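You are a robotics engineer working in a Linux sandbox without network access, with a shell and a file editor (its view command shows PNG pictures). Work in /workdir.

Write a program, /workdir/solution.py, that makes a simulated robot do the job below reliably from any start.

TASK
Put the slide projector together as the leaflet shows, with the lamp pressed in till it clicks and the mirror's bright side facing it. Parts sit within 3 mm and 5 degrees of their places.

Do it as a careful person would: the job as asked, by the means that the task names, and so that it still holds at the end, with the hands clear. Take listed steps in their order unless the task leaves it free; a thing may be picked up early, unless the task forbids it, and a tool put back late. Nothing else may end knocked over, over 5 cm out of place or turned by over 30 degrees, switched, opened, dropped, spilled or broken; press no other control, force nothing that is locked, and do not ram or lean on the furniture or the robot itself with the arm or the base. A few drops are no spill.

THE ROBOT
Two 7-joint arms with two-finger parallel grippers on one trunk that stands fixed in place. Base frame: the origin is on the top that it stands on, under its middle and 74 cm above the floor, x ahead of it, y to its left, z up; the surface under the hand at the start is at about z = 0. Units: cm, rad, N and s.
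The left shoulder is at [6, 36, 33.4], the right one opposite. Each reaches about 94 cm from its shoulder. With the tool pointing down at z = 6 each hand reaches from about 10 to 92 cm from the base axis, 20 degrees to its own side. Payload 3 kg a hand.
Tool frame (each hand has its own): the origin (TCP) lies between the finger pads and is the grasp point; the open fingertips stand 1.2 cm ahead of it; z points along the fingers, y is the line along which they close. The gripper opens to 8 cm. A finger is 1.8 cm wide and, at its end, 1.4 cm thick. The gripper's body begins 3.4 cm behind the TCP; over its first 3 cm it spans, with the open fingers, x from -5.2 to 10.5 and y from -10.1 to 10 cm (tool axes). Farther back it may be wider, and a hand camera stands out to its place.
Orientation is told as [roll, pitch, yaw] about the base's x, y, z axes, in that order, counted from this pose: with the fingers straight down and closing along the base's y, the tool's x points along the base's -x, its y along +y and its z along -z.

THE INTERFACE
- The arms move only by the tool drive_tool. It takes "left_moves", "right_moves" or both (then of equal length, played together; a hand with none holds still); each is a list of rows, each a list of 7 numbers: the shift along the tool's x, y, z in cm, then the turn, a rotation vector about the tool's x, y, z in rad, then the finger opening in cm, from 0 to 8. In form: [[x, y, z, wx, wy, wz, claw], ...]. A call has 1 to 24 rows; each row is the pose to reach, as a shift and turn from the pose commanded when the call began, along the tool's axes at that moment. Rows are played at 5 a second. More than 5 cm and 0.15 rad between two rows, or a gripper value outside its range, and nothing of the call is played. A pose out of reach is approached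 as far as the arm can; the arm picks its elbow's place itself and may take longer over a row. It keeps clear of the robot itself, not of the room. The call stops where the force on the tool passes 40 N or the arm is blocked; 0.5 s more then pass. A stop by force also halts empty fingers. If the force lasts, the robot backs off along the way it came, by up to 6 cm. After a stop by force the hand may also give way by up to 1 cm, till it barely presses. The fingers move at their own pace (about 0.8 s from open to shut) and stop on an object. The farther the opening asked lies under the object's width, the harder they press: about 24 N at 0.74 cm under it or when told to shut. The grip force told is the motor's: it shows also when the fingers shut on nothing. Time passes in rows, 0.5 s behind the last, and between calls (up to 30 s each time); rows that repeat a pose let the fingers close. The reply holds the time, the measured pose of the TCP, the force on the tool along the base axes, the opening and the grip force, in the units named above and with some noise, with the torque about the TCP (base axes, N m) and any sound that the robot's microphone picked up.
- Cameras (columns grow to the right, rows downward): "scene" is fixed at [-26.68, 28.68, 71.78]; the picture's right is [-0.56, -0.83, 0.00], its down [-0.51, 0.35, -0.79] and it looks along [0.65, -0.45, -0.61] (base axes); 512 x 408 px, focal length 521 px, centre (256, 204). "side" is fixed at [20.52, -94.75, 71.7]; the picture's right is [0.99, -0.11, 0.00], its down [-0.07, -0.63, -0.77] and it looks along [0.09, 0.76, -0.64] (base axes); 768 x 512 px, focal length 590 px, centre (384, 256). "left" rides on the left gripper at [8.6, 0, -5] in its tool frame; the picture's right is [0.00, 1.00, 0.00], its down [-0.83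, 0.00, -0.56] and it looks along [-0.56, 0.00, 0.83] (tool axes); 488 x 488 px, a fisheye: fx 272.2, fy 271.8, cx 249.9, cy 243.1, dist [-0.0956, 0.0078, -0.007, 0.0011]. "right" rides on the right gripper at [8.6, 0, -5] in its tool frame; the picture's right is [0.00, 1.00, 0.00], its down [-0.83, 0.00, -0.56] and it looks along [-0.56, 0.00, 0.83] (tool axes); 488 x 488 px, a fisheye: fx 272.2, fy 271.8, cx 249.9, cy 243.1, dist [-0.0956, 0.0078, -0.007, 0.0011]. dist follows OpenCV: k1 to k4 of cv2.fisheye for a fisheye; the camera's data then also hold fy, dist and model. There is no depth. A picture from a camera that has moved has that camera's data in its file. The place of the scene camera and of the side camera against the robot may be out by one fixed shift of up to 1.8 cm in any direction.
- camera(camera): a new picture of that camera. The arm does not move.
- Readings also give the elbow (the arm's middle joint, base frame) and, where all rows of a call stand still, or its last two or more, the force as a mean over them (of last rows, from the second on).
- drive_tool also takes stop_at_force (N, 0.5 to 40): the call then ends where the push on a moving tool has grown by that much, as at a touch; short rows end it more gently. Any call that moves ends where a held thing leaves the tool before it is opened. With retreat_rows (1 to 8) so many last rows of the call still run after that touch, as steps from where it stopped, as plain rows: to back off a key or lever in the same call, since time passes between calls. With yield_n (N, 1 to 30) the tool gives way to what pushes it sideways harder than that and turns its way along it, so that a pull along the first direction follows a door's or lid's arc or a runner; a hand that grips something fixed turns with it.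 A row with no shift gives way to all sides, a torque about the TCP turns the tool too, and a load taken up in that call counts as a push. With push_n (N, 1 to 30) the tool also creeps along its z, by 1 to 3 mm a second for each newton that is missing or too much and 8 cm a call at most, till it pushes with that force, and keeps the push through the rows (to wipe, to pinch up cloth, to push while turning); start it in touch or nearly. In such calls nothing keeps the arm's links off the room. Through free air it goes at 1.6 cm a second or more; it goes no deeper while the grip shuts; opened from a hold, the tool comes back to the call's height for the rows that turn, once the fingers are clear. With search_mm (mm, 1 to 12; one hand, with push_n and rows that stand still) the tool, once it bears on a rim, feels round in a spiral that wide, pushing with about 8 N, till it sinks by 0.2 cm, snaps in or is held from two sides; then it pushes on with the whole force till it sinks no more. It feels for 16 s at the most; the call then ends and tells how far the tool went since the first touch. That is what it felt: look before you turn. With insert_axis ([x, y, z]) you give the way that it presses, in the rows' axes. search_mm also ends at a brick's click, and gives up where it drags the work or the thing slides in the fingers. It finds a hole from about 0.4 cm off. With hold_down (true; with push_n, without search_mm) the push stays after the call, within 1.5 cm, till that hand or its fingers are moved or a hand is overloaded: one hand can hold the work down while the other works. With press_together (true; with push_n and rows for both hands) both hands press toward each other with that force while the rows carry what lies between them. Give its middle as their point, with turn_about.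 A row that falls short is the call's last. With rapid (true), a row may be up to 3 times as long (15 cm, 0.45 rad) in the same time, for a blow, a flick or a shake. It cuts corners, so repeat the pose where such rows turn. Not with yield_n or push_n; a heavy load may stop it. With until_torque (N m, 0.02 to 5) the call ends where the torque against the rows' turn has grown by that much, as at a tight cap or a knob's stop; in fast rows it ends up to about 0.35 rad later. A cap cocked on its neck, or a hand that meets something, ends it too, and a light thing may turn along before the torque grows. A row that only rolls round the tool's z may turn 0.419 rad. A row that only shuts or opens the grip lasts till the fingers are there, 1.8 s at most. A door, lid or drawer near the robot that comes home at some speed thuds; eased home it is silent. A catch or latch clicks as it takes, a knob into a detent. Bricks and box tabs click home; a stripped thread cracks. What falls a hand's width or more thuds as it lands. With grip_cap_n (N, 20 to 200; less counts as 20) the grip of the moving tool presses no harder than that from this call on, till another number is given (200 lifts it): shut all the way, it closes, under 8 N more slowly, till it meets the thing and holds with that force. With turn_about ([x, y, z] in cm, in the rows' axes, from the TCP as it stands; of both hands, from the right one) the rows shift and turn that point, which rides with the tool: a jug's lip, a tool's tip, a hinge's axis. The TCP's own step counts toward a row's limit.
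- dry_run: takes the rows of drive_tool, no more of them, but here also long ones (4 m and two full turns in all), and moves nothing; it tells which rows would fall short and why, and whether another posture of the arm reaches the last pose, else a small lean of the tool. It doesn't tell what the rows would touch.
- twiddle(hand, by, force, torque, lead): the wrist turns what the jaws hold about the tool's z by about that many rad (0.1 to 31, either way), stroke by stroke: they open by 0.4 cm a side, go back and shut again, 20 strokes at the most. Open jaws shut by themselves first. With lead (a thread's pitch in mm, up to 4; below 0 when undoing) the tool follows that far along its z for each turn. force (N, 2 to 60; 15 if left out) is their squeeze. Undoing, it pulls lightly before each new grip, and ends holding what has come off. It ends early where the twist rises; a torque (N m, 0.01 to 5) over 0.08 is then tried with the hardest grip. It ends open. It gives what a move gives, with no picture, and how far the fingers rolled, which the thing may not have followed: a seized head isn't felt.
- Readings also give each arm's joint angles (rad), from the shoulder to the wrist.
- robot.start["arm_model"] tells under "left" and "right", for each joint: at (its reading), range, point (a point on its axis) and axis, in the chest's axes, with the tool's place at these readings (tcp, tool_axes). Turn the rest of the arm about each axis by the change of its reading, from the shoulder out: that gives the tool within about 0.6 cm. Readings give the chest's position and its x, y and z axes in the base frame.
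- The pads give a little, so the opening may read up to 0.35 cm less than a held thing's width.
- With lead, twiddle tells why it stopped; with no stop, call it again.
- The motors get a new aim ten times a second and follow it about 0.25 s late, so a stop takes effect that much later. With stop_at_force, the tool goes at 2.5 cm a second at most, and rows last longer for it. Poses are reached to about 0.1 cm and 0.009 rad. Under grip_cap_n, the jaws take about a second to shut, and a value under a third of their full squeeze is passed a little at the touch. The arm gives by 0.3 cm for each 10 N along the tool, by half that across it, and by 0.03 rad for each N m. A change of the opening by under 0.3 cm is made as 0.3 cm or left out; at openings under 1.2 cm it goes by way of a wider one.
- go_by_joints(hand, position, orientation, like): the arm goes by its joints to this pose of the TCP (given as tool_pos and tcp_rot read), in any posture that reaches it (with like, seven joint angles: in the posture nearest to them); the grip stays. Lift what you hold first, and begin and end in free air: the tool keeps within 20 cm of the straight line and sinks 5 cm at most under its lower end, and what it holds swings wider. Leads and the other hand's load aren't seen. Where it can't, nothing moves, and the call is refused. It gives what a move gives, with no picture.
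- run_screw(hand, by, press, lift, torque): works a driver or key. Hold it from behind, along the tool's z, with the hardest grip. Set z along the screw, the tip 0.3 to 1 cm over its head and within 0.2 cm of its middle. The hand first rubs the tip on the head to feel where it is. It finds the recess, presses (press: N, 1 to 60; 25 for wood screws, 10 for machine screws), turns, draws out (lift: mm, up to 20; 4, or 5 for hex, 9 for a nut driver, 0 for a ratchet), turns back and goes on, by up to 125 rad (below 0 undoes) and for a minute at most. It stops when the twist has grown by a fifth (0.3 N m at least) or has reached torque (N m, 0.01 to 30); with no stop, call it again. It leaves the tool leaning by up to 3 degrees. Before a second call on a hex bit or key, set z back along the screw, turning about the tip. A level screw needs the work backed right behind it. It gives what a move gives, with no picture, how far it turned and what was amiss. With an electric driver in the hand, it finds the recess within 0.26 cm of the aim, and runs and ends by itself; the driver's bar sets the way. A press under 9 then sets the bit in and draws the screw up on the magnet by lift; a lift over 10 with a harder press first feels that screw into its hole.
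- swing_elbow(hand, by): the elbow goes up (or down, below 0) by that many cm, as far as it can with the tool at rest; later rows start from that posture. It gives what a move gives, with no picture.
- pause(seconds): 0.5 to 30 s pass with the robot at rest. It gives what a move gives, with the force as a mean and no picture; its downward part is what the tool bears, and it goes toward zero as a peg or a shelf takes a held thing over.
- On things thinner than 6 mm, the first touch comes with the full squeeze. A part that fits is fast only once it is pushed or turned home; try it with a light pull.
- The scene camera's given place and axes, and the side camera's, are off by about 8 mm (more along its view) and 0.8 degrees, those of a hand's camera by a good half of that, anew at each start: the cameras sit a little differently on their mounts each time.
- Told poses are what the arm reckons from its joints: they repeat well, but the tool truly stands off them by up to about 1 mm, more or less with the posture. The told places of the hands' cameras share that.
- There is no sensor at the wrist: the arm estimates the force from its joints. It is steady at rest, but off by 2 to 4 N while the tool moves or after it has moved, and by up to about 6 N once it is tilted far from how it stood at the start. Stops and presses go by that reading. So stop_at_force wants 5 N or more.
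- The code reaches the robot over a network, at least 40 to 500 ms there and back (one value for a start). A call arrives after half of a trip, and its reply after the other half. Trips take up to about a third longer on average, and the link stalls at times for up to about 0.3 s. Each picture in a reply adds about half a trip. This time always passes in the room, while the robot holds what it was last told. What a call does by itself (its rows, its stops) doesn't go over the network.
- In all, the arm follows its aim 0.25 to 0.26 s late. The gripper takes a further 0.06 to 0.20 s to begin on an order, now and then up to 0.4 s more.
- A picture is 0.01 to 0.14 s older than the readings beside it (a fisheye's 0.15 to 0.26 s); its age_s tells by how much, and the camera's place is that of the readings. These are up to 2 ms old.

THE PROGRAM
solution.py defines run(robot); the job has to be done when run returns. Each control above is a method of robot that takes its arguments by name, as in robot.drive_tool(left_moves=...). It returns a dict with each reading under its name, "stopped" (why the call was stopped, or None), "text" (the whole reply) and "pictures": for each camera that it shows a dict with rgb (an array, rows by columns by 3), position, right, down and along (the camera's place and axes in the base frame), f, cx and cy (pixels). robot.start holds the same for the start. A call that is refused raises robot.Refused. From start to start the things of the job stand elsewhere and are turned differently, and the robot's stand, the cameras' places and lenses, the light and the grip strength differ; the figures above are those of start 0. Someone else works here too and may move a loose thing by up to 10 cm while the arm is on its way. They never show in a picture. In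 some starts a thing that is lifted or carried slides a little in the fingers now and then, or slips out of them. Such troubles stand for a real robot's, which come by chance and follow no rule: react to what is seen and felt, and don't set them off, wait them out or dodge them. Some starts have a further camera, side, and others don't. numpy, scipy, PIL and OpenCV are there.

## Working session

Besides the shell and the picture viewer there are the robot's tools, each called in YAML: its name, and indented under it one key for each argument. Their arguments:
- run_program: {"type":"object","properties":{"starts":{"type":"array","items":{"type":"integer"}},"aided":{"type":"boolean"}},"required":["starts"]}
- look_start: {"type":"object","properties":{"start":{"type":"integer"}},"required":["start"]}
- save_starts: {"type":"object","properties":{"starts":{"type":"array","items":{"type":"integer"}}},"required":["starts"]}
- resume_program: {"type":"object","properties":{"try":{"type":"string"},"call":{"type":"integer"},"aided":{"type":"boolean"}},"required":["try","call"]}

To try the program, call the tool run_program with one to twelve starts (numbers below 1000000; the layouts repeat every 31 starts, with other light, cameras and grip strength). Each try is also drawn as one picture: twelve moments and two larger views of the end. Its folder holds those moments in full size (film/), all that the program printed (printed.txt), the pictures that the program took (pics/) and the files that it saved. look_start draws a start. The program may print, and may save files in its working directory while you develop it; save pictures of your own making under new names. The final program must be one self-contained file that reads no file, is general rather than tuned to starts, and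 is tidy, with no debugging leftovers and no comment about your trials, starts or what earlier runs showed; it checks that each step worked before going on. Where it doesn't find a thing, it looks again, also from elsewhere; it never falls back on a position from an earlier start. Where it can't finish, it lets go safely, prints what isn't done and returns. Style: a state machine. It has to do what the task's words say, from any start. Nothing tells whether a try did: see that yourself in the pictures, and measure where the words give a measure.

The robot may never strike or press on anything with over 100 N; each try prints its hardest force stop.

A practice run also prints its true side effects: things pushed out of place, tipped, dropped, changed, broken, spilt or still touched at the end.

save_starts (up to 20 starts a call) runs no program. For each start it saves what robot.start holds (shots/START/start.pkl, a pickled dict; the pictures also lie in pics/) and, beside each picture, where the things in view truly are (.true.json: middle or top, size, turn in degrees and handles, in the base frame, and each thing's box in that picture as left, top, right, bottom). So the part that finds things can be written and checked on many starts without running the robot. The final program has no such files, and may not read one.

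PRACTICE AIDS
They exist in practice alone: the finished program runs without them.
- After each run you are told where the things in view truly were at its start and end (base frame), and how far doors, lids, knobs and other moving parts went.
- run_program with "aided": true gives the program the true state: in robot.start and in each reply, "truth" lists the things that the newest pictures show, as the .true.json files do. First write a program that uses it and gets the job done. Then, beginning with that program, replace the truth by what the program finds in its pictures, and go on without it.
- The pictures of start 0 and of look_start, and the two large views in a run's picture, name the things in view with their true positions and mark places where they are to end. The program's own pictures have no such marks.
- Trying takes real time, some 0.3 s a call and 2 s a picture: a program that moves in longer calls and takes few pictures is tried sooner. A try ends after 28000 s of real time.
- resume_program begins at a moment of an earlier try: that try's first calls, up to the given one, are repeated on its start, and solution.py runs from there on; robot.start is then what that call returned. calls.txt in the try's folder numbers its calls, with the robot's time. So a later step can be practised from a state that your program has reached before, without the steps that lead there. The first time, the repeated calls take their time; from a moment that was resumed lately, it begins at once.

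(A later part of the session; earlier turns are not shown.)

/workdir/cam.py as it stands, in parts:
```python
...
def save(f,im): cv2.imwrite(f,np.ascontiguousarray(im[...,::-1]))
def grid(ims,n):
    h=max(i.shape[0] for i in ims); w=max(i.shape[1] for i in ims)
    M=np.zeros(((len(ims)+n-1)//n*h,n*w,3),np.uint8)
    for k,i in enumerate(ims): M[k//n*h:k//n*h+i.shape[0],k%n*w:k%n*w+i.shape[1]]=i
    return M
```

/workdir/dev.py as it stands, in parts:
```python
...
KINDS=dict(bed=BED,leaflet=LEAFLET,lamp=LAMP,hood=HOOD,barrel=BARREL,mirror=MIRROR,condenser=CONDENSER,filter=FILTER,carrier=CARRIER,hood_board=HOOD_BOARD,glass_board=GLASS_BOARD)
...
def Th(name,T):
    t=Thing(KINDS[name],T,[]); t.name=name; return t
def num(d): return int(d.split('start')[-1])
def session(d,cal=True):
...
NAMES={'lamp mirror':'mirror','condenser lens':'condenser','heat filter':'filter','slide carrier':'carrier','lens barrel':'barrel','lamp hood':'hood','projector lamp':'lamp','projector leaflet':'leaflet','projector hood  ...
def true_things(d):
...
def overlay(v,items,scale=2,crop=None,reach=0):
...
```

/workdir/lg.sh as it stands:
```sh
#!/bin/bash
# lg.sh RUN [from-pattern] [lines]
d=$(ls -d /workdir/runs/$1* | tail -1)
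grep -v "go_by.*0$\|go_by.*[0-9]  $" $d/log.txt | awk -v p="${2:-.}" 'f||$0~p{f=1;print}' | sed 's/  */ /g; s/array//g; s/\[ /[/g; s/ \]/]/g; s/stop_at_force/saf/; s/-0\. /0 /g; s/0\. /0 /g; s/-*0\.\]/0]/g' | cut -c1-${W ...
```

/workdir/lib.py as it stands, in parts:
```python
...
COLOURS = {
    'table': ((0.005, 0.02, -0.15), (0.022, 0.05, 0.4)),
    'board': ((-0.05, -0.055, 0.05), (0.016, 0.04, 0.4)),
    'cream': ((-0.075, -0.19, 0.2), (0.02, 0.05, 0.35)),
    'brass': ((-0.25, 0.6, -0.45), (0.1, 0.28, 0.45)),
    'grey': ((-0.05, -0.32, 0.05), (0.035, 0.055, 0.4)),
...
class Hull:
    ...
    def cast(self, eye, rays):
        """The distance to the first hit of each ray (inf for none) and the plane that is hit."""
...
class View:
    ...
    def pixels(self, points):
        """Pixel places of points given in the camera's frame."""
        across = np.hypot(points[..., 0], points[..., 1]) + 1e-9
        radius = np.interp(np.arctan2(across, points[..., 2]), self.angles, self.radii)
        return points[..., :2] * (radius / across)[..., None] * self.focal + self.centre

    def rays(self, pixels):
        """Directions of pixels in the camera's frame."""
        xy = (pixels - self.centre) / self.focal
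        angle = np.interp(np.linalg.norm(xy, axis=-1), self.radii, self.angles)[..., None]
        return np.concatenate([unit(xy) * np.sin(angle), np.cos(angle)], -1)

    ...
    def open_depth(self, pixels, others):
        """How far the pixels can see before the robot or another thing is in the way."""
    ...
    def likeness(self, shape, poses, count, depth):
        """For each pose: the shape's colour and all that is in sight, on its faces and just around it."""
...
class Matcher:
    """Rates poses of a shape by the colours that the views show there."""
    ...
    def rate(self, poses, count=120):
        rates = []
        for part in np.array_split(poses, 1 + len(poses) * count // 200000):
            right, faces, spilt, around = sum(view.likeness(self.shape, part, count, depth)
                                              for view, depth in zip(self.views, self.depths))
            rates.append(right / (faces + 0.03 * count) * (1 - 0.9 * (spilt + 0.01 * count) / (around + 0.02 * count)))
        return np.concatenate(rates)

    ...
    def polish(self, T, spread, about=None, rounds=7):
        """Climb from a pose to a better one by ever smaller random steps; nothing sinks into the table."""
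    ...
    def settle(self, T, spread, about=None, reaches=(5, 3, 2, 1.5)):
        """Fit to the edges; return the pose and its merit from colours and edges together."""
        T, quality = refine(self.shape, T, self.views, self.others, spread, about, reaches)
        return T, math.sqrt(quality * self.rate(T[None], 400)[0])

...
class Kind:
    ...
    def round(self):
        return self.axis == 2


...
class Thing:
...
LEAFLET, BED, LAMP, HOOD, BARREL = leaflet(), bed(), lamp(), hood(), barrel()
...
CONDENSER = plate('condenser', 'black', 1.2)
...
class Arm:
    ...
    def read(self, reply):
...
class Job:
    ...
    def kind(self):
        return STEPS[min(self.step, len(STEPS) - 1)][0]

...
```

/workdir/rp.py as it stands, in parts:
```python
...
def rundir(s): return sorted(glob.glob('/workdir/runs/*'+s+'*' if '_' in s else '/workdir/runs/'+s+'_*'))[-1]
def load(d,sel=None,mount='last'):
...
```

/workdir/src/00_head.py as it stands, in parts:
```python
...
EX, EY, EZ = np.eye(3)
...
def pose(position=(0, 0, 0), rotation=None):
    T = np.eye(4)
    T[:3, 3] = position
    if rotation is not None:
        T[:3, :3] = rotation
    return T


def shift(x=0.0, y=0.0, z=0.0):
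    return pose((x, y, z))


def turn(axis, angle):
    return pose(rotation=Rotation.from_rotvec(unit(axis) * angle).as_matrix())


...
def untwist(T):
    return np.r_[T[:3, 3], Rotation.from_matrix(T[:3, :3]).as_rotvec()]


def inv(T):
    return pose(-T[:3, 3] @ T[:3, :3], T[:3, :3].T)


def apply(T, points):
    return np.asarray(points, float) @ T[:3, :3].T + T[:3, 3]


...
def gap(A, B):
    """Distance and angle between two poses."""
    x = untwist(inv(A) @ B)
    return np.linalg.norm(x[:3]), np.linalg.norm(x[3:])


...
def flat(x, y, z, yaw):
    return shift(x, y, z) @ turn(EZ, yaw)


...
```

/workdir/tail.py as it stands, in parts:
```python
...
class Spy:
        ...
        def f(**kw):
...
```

View /workdir/view/sheet.png

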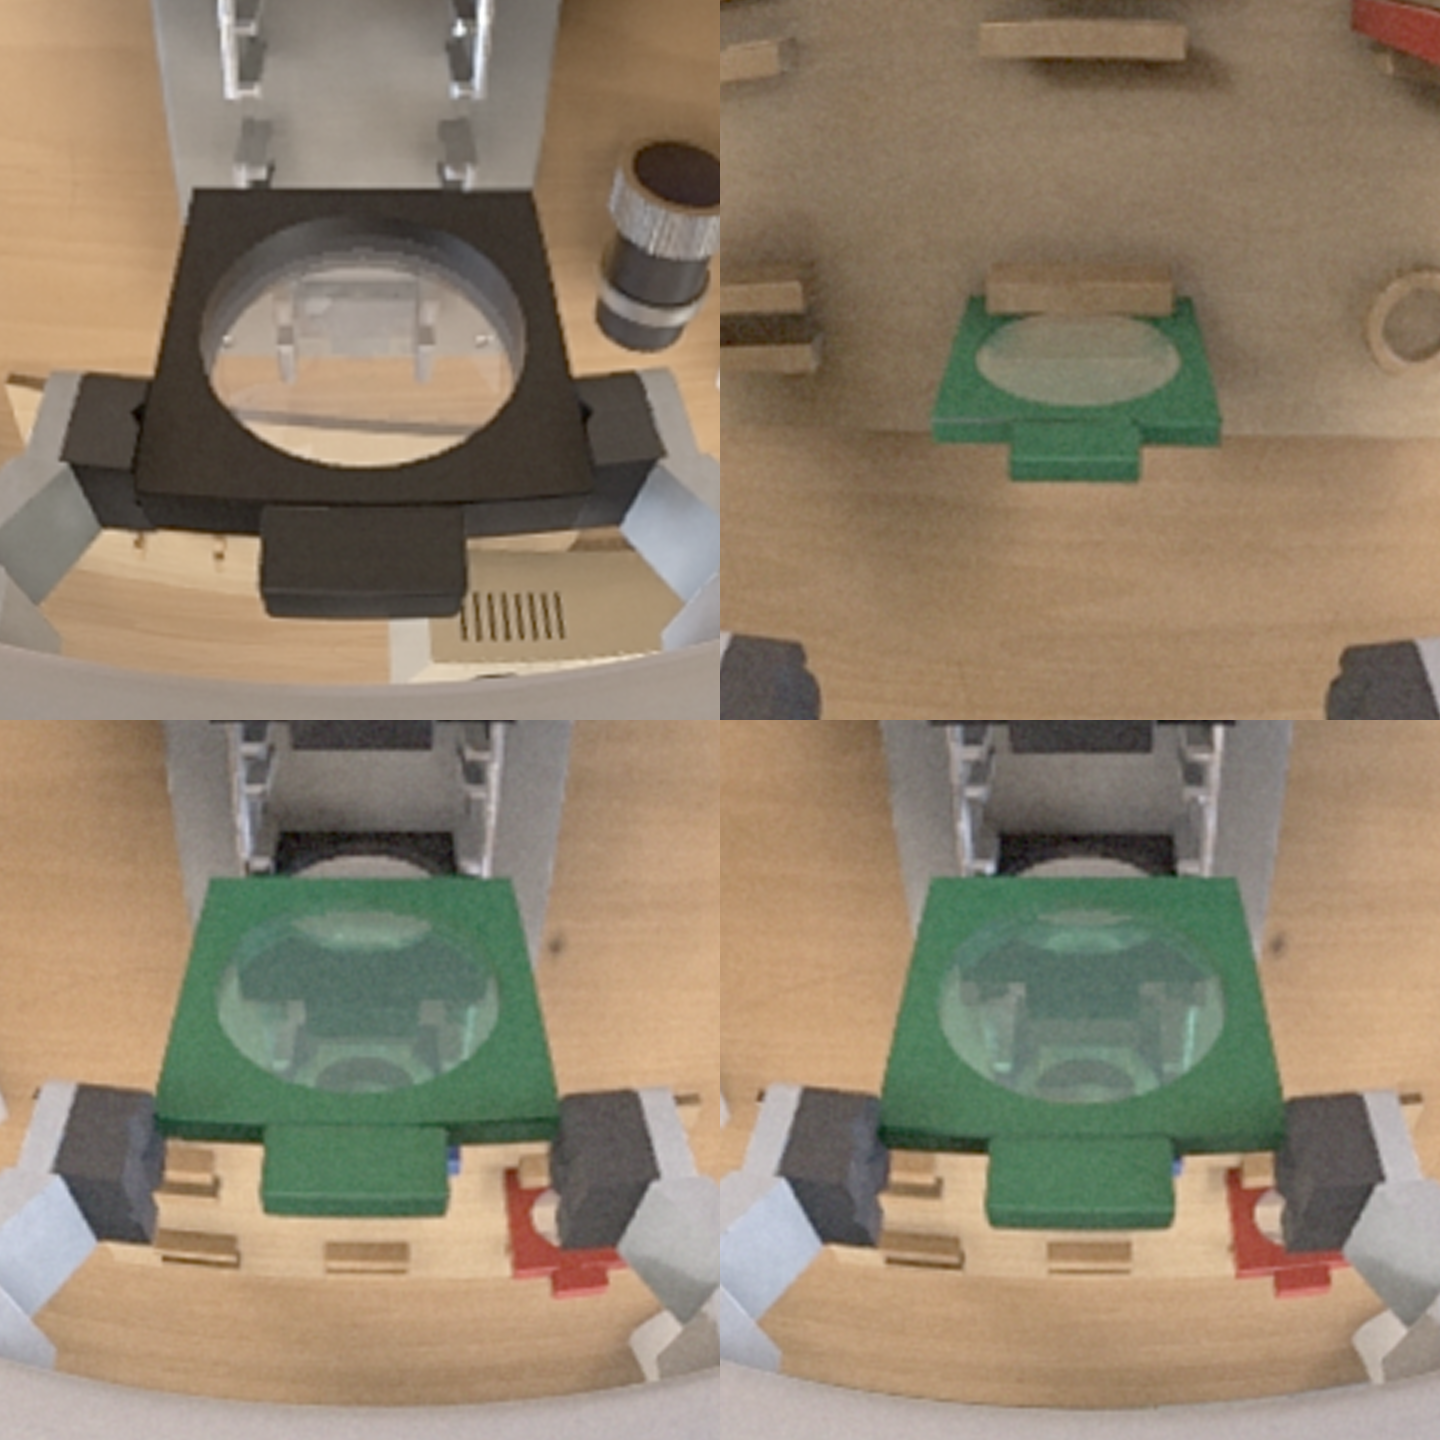

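```bash
cd /workdir && cat > t9.py <<'EOF'
from rp import *
d=rundir('014'); A,V=load(d,[11,14,17,22,25,30,37])
ims=[]
for v in V:
    th=min((t for t in v.things if t.kind.name==v.r['held']),key=lambda t:gap(t.pose,v.tool)[0])
    m=Matcher(th.kind.shape,[v],[t for t in v.things if t is not th])
    t0=time.time()
    fits=[]
    for dz in (None,0,1.2,2.4):
        T=th.pose if dz is None else m.polish(shift(z=-dz)@th.pose,np.array([0.6,0.03,0.6,0.01,0.2,0.02]),v.tool)
        T,q=m.settle(T,[0.4,0.03,0.4,0.01,0.2,0.02],v.tool); fits.append((q,T))
        print(v.n,th.kind.name,dz,'%.2f %.2f'%(q,m.rate(T[None],400)[0]),untwist(inv(v.tool)@T@inv(th.pose)@v.tool))
    th.pose=max(fits,key=lambda f:f[0])[1]
    ims.append(overlay(v,[th],2,(th.pose[:3,3],110)))
save('view/sheet.png',grid(ims,4))
EOF
OMP_NUM_THREADS=1 python3 t9.py
```

```text
11 lamp None 0.57 0.66 [-0.054 -0.032  0.012  0.007 -0.022 -0.015]
11 lamp 0 0.58 0.66 [-0.06  -0.032  0.016  0.012 -0.02  -0.012]
11 lamp 1.2 0.57 0.66 [-0.058 -0.036  0.015  0.007 -0.023 -0.011]
11 lamp 2.4 0.58 0.66 [-0.059 -0.042  0.015  0.007 -0.021 -0.017]
14 mirror None 0.70 0.78 [ 0.008 -0.074 -0.078  0.007 -0.014  0.004]
14 mirror 0 0.71 0.79 [ 0.01  -0.074 -0.075  0.008 -0.014  0.009]
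14 mirror 1.2 0.71 0.78 [ 0.003 -0.076 -0.072  0.006 -0.013  0.008]
14 mirror 2.4 0.71 0.78 [ 0.006 -0.077 -0.074  0.008 -0.013  0.008]
17 condenser None 0.56 0.62 [ 0.311  0.015 -0.056 -0.011  0.139  0.002]
17 condenser 0 0.56 0.62 [ 0.295  0.012 -0.046 -0.013  0.142  0.001]
17 condenser 1.2 0.54 0.64 [ 0.036 -0.015  0.059 -0.007  0.189  0.009]
17 condenser 2.4 0.56 0.62 [ 0.295  0.012 -0.047 -0.013  0.142  0.   ]
22 condenser None 0.59 0.63 [ 0.187  0.    -0.072 -0.007  0.048  0.003]
22 condenser 0 0.59 0.63 [ 0.161 -0.002 -0.057 -0.008  0.052  0.004]
22 condenser 1.2 0.59 0.63 [ 0.162 -0.001 -0.058 -0.007  0.052  0.004]
22 condenser 2.4 0.43 0.58 [ 0.189 -0.008  0.205  0.005  0.     0.009]
25 heat filter None 0.31 0.32 [ 0.02  -0.039 -0.052  0.009 -0.003  0.009]
25 heat filter 0 0.78 0.85 [ 0.032 -0.075  1.777  0.001 -0.024 -0.002]
25 heat filter 1.2 0.77 0.85 [ 0.026 -0.065  1.779  0.006 -0.023  0.002]
25 heat filter 2.4 0.76 0.85 [ 0.03  -0.063  1.776  0.008 -0.025  0.006]
30 heat filter None 0.33 0.35 [-0.039 -0.006  0.055 -0.002  0.007 -0.001]
30 heat filter 0 0.77 0.85 [ 0.059 -0.02   1.634 -0.003 -0.027  0.002]
30 heat filter 1.2 0.77 0.85 [ 0.05  -0.02   1.642 -0.003 -0.023  0.004]
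30 heat filter 2.4 0.76 0.85 [ 0.046 -0.018  1.643 -0.001 -0.023  0.007]
37 heat filter None 0.34 0.37 [ 0.04  -0.017 -0.02   0.004  0.002  0.004]
37 heat filter 0 0.77 0.86 [ 0.225 -0.04   1.354  0.001 -0.026  0.005]
37 heat filter 1.2 0.77 0.86 [ 0.22  -0.035  1.357  0.002 -0.025  0.007]
37 heat filter 2.4 0.77 0.86 [ 0.215 -0.031  1.36   0.004 -0.023  0.011]
```

View /workdir/view/sheet.png

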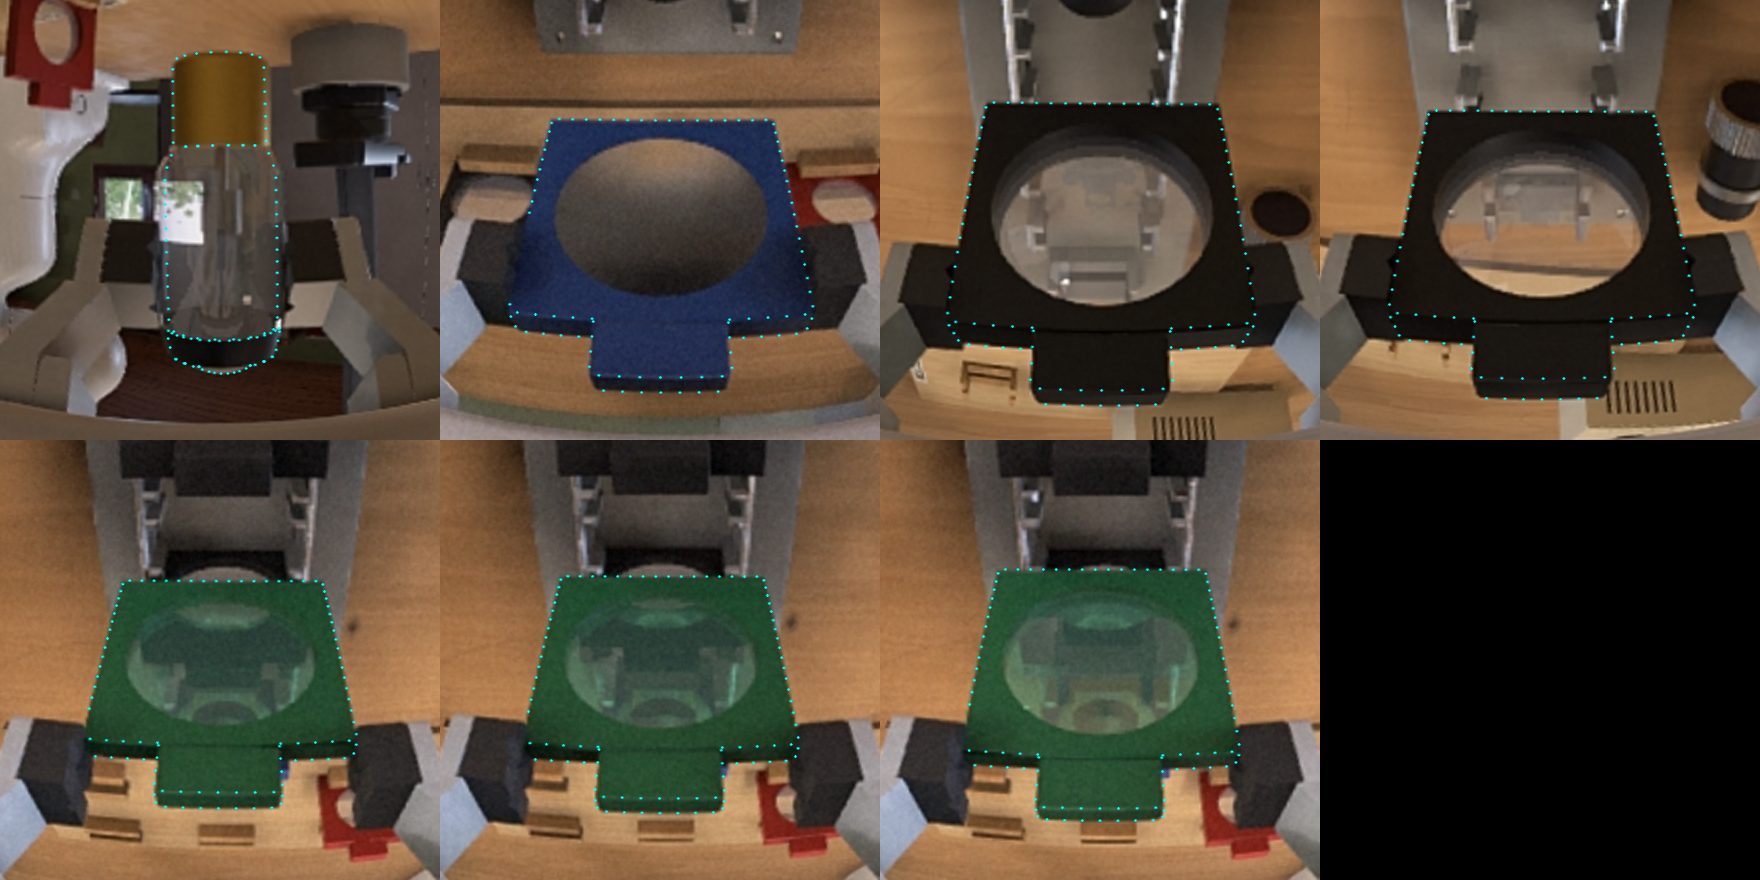

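```bash
cd /workdir && cat > t9.py <<'EOF'
from rp import *
d=rundir('014'); A,V=load(d,[10,13,16,19,20,21])
ims=[]
tt=[t for t in true_things(d) if t.kind is CONDENSER]
for v in V:
    th=tt[1] if v.n>=19 else min(tt,key=lambda t:gap(t.pose,v.tool)[0])
    others=[t for t in v.things if gap(t.pose,th.pose)[0]>2]
    m=Matcher(th.kind.shape,[v],others)
    T,q=m.settle(th.pose,[0.3,0.3,0.1,0.01,0.01,0.08])
    print(v.n,'%.2f %.2f'%(q,m.rate(T[None],400)[0]),untwist(inv(th.pose)@T),v.arm.wood, v.likeness(th.kind.shape,T[None],400,m.depths[0]).T)
    a=overlay(v,[Thing(th.kind,T,[])],2,(th.pose[:3,3],80))
    v.rgb=np.dstack([v.chance[...,5]]*3)*255
    b=overlay(v,[Thing(th.kind,T,[])],2,(th.pose[:3,3],80))
    px=v.pixels(apply(inv(v.pose)@T,[(0,0,3.4),(0,2.5,2.4),(0,-2.5,2.4)])).astype(int).clip(0,487); print(v.tint[px[:,1],px[:,0]].round(2).tolist())
    ims.append(np.vstack([a,b]))
save('view/sheet.png',grid(ims,6))
EOF
OMP_NUM_THREADS=1 python3 t9.py; W=150 ./lg.sh 014 . 400 | grep "view\|condenser'" | head -50
```

```text
10 0.00 0.00 [0. 0. 0. 0. 0. 0.] [0.089 0.412 4.541] [[0. 0. 0. 0.]]
[[0.019999999552965164, -0.4000000059604645, -3.3299999237060547], [-0.25, -0.3499999940395355, -3.190000057220459], [-0.07999999821186066, -0.4099999964237213, -3.259999990463257]]
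13 0.00 0.00 [0. 0. 0. 0. 0. 0.] [0.11  0.404 4.517] [[0. 0. 0. 0.]]
[[0.009999999776482582, -0.3100000023841858, -0.6000000238418579], [-0.05000000074505806, -0.3400000035762787, -0.23000000417232513], [-0.25999999046325684, -0.3199999928474426, -3.309999942779541]]
16 0.05 0.02 [-0.101  0.086 -0.039 -0.    -0.001  0.   ] [0.089 0.412 4.541] [[ 1.526 61.087  0.253 28.   ]]
[[0.019999999552965164, 0.07000000029802322, -0.12999999523162842], [-0.07000000029802322, -0.28999999165534973, 0.17000000178813934], [-0.05000000074505806, -0.27000001072883606, -1.090000033378601]]
19 0.07 0.06 [ 0.137 -0.091  0.002  0.    -0.     0.077] [0.089 0.412 4.541] [[ 5.78  69.281 11.231 86.   ]]
[[-0.09000000357627869, -0.33000001311302185, -0.30000001192092896], [-0.10000000149011612, -0.44999998807907104, 0.5699999928474426], [-0.07999999821186066, -0.3400000035762787, -0.30000001192092896]]
20 0.00 0.00 [0. 0. 0. 0. 0. 0.] [0.089 0.412 4.541] [[0. 0. 0. 0.]]
[[-0.05000000074505806, -0.2199999988079071, -0.029999999329447746], [-0.05999999865889549, -0.20000000298023224, -0.019999999552965164], [-0.05000000074505806, -0.20999999344348907, -0.019999999552965164]]
21 0.05 0.02 [-0.107  0.094 -0.035 -0.001 -0.    -0.001] [0.089 0.412 4.541] [[ 2.436 63.17   6.722 26.   ]]
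[[-0.029999999329447746, -0.05999999865889549, 0.5199999809265137], [-0.009999999776482582, 0.05000000074505806, 0.03999999910593033], [-0.03999999910593033, -0.07000000029802322, 0.550000011920929]]
 view 0
 view 1
 view 2
 view 3
 view 4
 view 5
 view 6
 view 7
 view 8
 view 9
 settle ['condenser'] 0.41 [42.87 8.65 3.81] [-0.22 -0.14 -0.11 0.05 0 -0.21]
 settle ['condenser'] 0.45 [42.85 8.61 3.75] [0.32 0.02 0.09 0.04 -0.02 -0.06]
 settle ['condenser'] 0.41 [33.78 8.6 3.86] [0.36 0.13 0.2 0.02 -0.02 -0.13]
 settle ['condenser'] 0.41 [33.8 8.62 3.87] [0.29 0.03 0.13 0.01 -0.01 -0.16]
 settle ['condenser'] 0.45 [42.87 8.62 3.74] [-0.29 0.21 0.07 0.03 -0.01 0.23]
 settle ['condenser'] 0.44 [42.88 8.64 3.64] [0.04 -0.06 0.22 0.05 -0.01 0.22]
 settle ['condenser'] 0.41 [33.79 8.61 3.88] [0.27 0.16 0.11 0.02 -0.02 -0.08]
 settle ['condenser'] 0.42 [33.8 8.6 3.88] [0.23 0.11 0.07 0.02 -0.01 -0.17]
 settle ['condenser'] 0.41 [33.81 8.56 3.82] [-0.33 0.25 0.23 0.03 -0.02 0.21]
 settle ['condenser'] 0.33 [33.76 8.17 4.13] [0.46 0.34 0.12 0.01 -0.02 -0.11]
 settle ['condenser'] 0.24 [3.65 2.83 3.93] [-0.44 0.12 0.04 0 0 0]
 view 10
 settle ['condenser'] 0.31 [42.73 8.51 3.74] [-0.13 -0.1 0 0 0 0]
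 settle ['condenser'] 0.32 [42.72 8.46 3.73] [-0.1 0.25 -0.03 0 0 -0.01]
 settle ['condenser'] 0.34 [42.66 8.22 3.75] [0.12 0.82 0.23 0 -0.01 0]
 settle ['condenser'] 0.35 [42.68 8.23 3.77] [-0.19 0.36 0.05 0.01 0 -0.24]
 settle ['condenser'] 0.40 [42.62 7.78 3.8] [-0.08 -0.05 0.06 -0.11 0.01 0.08]
 settle ['condenser'] 0.32 [42.57 7.9 4.01] [0.17 0.11 0.17 -0.03 0.01 -0.02]
 settle ['condenser'] 0.40 [42.62 7.78 3.8] [0 0 0 -0.01 0 0.01]
 settle ['condenser'] 0.40 [42.62 7.76 3.8] [-0.24 0.19 0 0 0 0.02]
 settle ['condenser'] 0.40 [42.63 7.89 3.91] [0 0 0 0 0 0]
 settle ['condenser'] 0.30 [33.83 8.61 3.87] [0.03 0.01 -0.01 0 0 0.01]
 settle ['condenser'] 0.30 [33.8 8.55 3.84] [-0.01 0.22 -0.02 0 0 -0.08]
 settle ['condenser'] 0.23 [33.81 7.92 3.84] [-0.35 -0.2 0.01 -0.03 -0.03 0.02]
 settle ['condenser'] 0.34 [32.9 7.44 3.94] [0.3 0.52 0.19 0 0 0.02]
 settle ['condenser'] 0.33 [33.36 7.77 3.47] [-0.09 0.08 -0.06 -0.02 -0.01 -0.05]
 settle ['condenser'] 0.30 [32.74 6.99 3.45] [-0.74 -1.2 -0.47 0.01 0.02 0.11]
 settle ['condenser'] 0.34 [32.92 7.46 3.96] [0.02 0.02 0.02 0 0 0]
 settle ['condenser'] 0.34 [32.9 7.44 3.98] [0.23 0.24 -0.02 0 0 0.05]
 settle ['condenser'] 0.35 [33.03 7.59 4.1] [0 0 0 0 0 0]
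 view 11
 view 12
 view 13
 settle ['condenser'] 0.40 [42.64 7.94 3.89] [0.01 0.05 -0.02 0 0 0.04]
 settle ['condenser'] 0.35 [42.61 8.05 3.92] [0.03 -0.1 -0.02 0 0 -0.02]
 settle ['condenser'] 0.38 [42.65 7.92 3.93] [0 0 0 0 0 0]
 settle ['condenser'] 0.08 [33.01 7.49 4.1] [-0.03 -0.1 -0.01 0 0 0]
 settle ['condenser'] 0.54 [33.41 8.4 4.07] [0.18 0.01 0.01 0.01 0 -0.01]
 settle ['condenser'] 0.60 [33.66 8.38 3.84] [0 0 0 0 0 0]
 view 14
```

View /workdir/view/sheet.png

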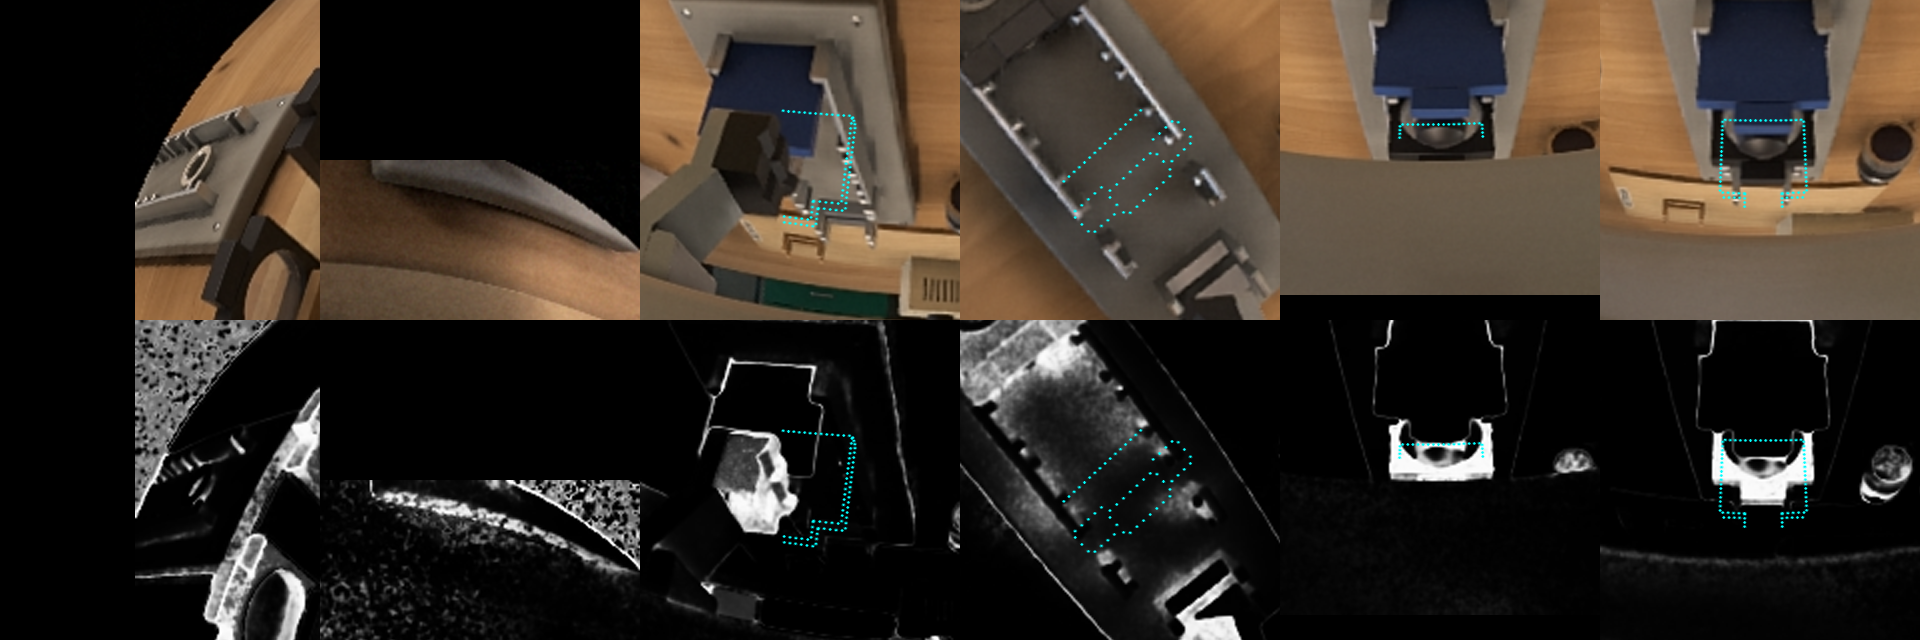

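```bash
cd /workdir && cat data.py | head -40; cat >> dev.py <<'EOF'
def from_truth(ts):
    out=[]
    for t in ts:
        if t['name'] not in NAMES: continue
        k=NAMES[t['name']]; c=t['centre']; y=math.radians(t['yaw'])
        if k in('bed','hood_board','glass_board'): T=flat(c[0],c[1],0,y)
        elif k=='leaflet': T=flat(c[0],c[1],0,y+math.pi/2)@shift(-9.65)
        elif k=='hood': T=flat(c[0],c[1],c[2]-1.15,y)
        elif k in('barrel','lamp'): T=flat(*c,y)@turn(EY,math.pi/2)
        else: T=flat(c[0],c[1],c[2]-.5,y)
        th=Th(k,T); th.t=t
        if not any(o.name==k and gap(o.pose,T)[0]<.5 for o in out): out.append(th)
    return out
def start_things(n):
    import glob,json
    return from_truth([t for f in glob.glob(f'/workdir/shots/{n%31}/pics/*.true.json') for t in json.load(open(f))['things']])
EOF
sed -i 's/true_things(d)/start_things(7)/; s/th=tt\[1\] if v.n>=19 else min/th=min/' t9.py; OMP_NUM_THREADS=1 python3 t9.py
```

```text
import glob,pickle,re
RUNS=sorted(glob.glob('/workdir/runs/00[689]_start*'),key=lambda d:int(d.split('start')[-1]))
def views(d,*tags):
    out=[]
    for f in sorted(glob.glob(d+'/v*.pkl')):
        tag=f.split('_')[-1][:-4]
        if tags and tag not in tags: continue
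        r=pickle.load(open(f,'rb')); r['tag']=tag; r['file']=f; out.append(r)
    return out
def truth(d):
    T={}
    for t in views(d)[-1]['truth']: T.setdefault(t['name'],[]).append(t)
    return T
10 0.34 0.32 [ 0.12   0.011 -0.012 -0.003 -0.001 -0.025] [0.089 0.412 4.541] [[ 40.664 108.157   1.481  76.   ]]
[[-0.03999999910593033, -0.15000000596046448, -1.3799999952316284], [-0.019999999552965164, -0.3400000035762787, -0.7699999809265137], [-0.029999999329447746, -0.3400000035762787, -0.5899999737739563]]
13 0.58 0.57 [ 0.096  0.008  0.005  0.     0.001 -0.   ] [0.11  0.404 4.517] [[ 42.76   46.74   23.647 110.   ]]
[[0.029999999329447746, -0.4300000071525574, -1.1399999856948853], [-0.03999999910593033, -0.36000001430511475, -1.0800000429153442], [-0.05999999865889549, -0.3400000035762787, -1.100000023841858]]
16 0.42 0.41 [-0.015 -0.025 -0.     0.001  0.005  0.   ] [0.089 0.412 4.541] [[46.781 95.813  0.67  69.   ]]
[[-0.019999999552965164, -0.1899999976158142, -1.4199999570846558], [0.019999999552965164, -0.3100000023841858, -1.100000023841858], [-0.019999999552965164, -0.3100000023841858, -0.8100000023841858]]
19 0.57 0.60 [-0.019 -0.048 -0.037 -0.     0.003  0.005] [0.089 0.412 4.541] [[65.856 91.883  0.368 78.   ]]
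[[-0.019999999552965164, -0.36000001430511475, -0.8700000047683716], [-0.03999999910593033, -0.3100000023841858, -0.9700000286102295], [-0.05000000074505806, -0.33000001311302185, -1.159999966621399]]
20 0.40 0.39 [ 0.007 -0.04   0.003 -0.001  0.002  0.001] [0.089 0.412 4.541] [[40.764 86.164  1.03  69.   ]]
[[-0.009999999776482582, -0.3199999928474426, -0.7400000095367432], [0.029999999329447746, -0.3199999928474426, -1.2899999618530273], [-0.019999999552965164, -0.3499999940395355, -0.5600000023841858]]
21 0.39 0.38 [-0.009 -0.     0.017  0.001  0.001  0.001] [0.089 0.412 4.541] [[42.826 92.993  1.569 69.   ]]
[[-0.019999999552965164, -0.3199999928474426, -0.7400000095367432], [0.009999999776482582, -0.3199999928474426, -1.1699999570846558], [-0.019999999552965164, -0.3199999928474426, -0.6399999856948853]]
```

View /workdir/view/sheet.png

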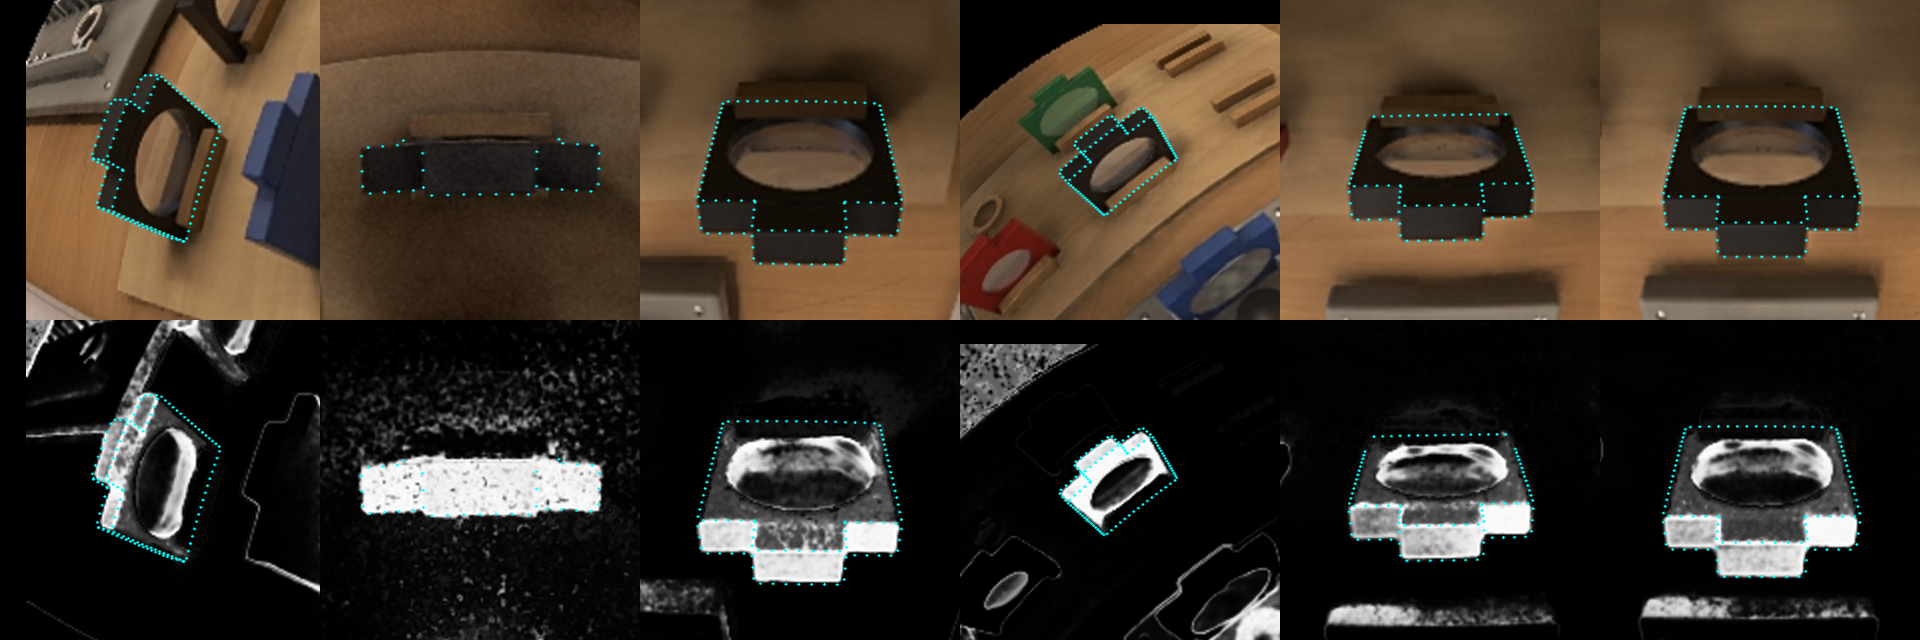

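```bash
cd /workdir && cat > t10.py <<'EOF'
from rp import *
import matplotlib; matplotlib.use('Agg'); import matplotlib.pyplot as plt
names=list(COLOURS); D={k:[] for k in names}
def add(v,things,only=None):
    for th in things:
        if only and th not in only: continue
        if th.kind in(LEAFLET,): continue
        P,N,C=th.kind.shape.spots; P,N,C=P[:500],N[:500],C[:500]
        into=inv(v.pose)@th.pose; L=apply(into,P); dist=np.linalg.norm(L,axis=1)
        if dist.mean()>34: continue
        px=v.pixels(L); ok=(-(N@into[:3,:3].T*L).sum(1)/dist>.3)&(v.open_depth(px,[o for o in things if o is not th])>dist)&(apply(th.pose,P)[:,2]>(2.4 if th.kind.rise==8.5 else -1))
        for dx in((3,0),(-3,0),(0,3),(0,-3)):
            dep,pl=th.kind.shape.cast(inv(into)[:3,3],v.rays(px+dx)@into[:3,:3]); ok&=(np.abs(dep-dist)<1)&(th.kind.shape.colours[pl]==C)
        x,y=(px[ok]+.5).astype(int).T
        for c,t in zip(C[ok],v.tint[y,x]): D[names[c]].append((*t,list(KINDS.values()).index(th.kind)))
for d in RUNS:
    try: A,V=session(d)
    except Exception as e: print(d,e); continue
    tt=start_things(num(d))
    for v in V: add(v,tt)
d=rundir('014'); A,V=load(d,[10,13,16,19,20,21,24]); tt=start_things(7)
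for v in V: add(v,[t for t in tt if any(o.kind is t.kind and gap(o.pose,t.pose)[0]<1.5 for o in v.things)])
pickle.dump(D,open('tints2.pkl','wb'))
fig,ax=plt.subplots(2,1,figsize=(15,14))
col=dict(table='orange',board='tan',cream='khaki',brass='gold',grey='grey',black='k',red='r',green='g',blue='b')
for k in names:
    a=np.array(D[k]); print(k,len(a))
    if len(a): a=a[np.random.permutation(len(a))[:4000]]; ax[0].scatter(a[:,1],a[:,2],s=2,c=col[k]); ax[1].scatter(a[:,1],a[:,0],s=2,c=col[k])
for x in ax: x.grid()
plt.tight_layout(); plt.savefig('view/sheet.png',dpi=80)
EOF
OMP_NUM_THREADS=1 python3 t10.py
```

```text
Traceback (most recent call last):
  File "/workdir/t10.py", line 2, in <module>
    import matplotlib; matplotlib.use('Agg'); import matplotlib.pyplot as plt
    ^^^^^^^^^^^^^^^^^
ModuleNotFoundError: No module named 'matplotlib'
```

```bash
cd /workdir && python3 - <<'EOF'
s=open('t10.py').read()
s=s.replace("import matplotlib; matplotlib.use('Agg'); import matplotlib.pyplot as plt\n","")
s=s[:s.index('fig,ax=')]
s+='''
col=dict(table=(255,140,0),board=(210,180,140),cream=(200,200,0),brass=(255,215,0),grey=(150,150,150),black=(0,0,0),red=(255,0,0),green=(0,160,0),blue=(0,0,255))
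ims=[]
for ax,(lo,hi) in((2,(-2.6,1.2)),(0,(-1.3,1.3))):
    im=np.full((700,1400,3),255,np.uint8)
    X=lambda x:int((x+1.5)/3*1400); Y=lambda y:int(700-(y-lo)/(hi-lo)*700)
    for g in np.arange(-3,3,.5): cv2.line(im,(X(g),0),(X(g),700),(220,220,220)); cv2.line(im,(0,Y(g)),(1400,Y(g)),(220,220,220)); cv2.putText(im,str(g),(X(g),690),0,.5,(0,0,0)); cv2.putText(im,str(g),(0,Y(g)),0,.5,(0,0,0))
    for k in names:
        a=np.array(D[k])
        if len(a):
            for t in a[np.random.permutation(len(a))[:3000]]: cv2.circle(im,(X(t[1]),Y(t[ax])),1,col[k],-1)
    ims.append(im)
print({k:len(v) for k,v in D.items()})
save('view/sheet.png',np.vstack(ims))
'''
open('t10.py','w').write(s)
EOF
OMP_NUM_THREADS=1 python3 t10.py
```

```text
{'table': 0, 'board': 14862, 'cream': 5597, 'brass': 2172, 'grey': 22695, 'black': 21744, 'red': 4206, 'green': 2572, 'blue': 2938}
```

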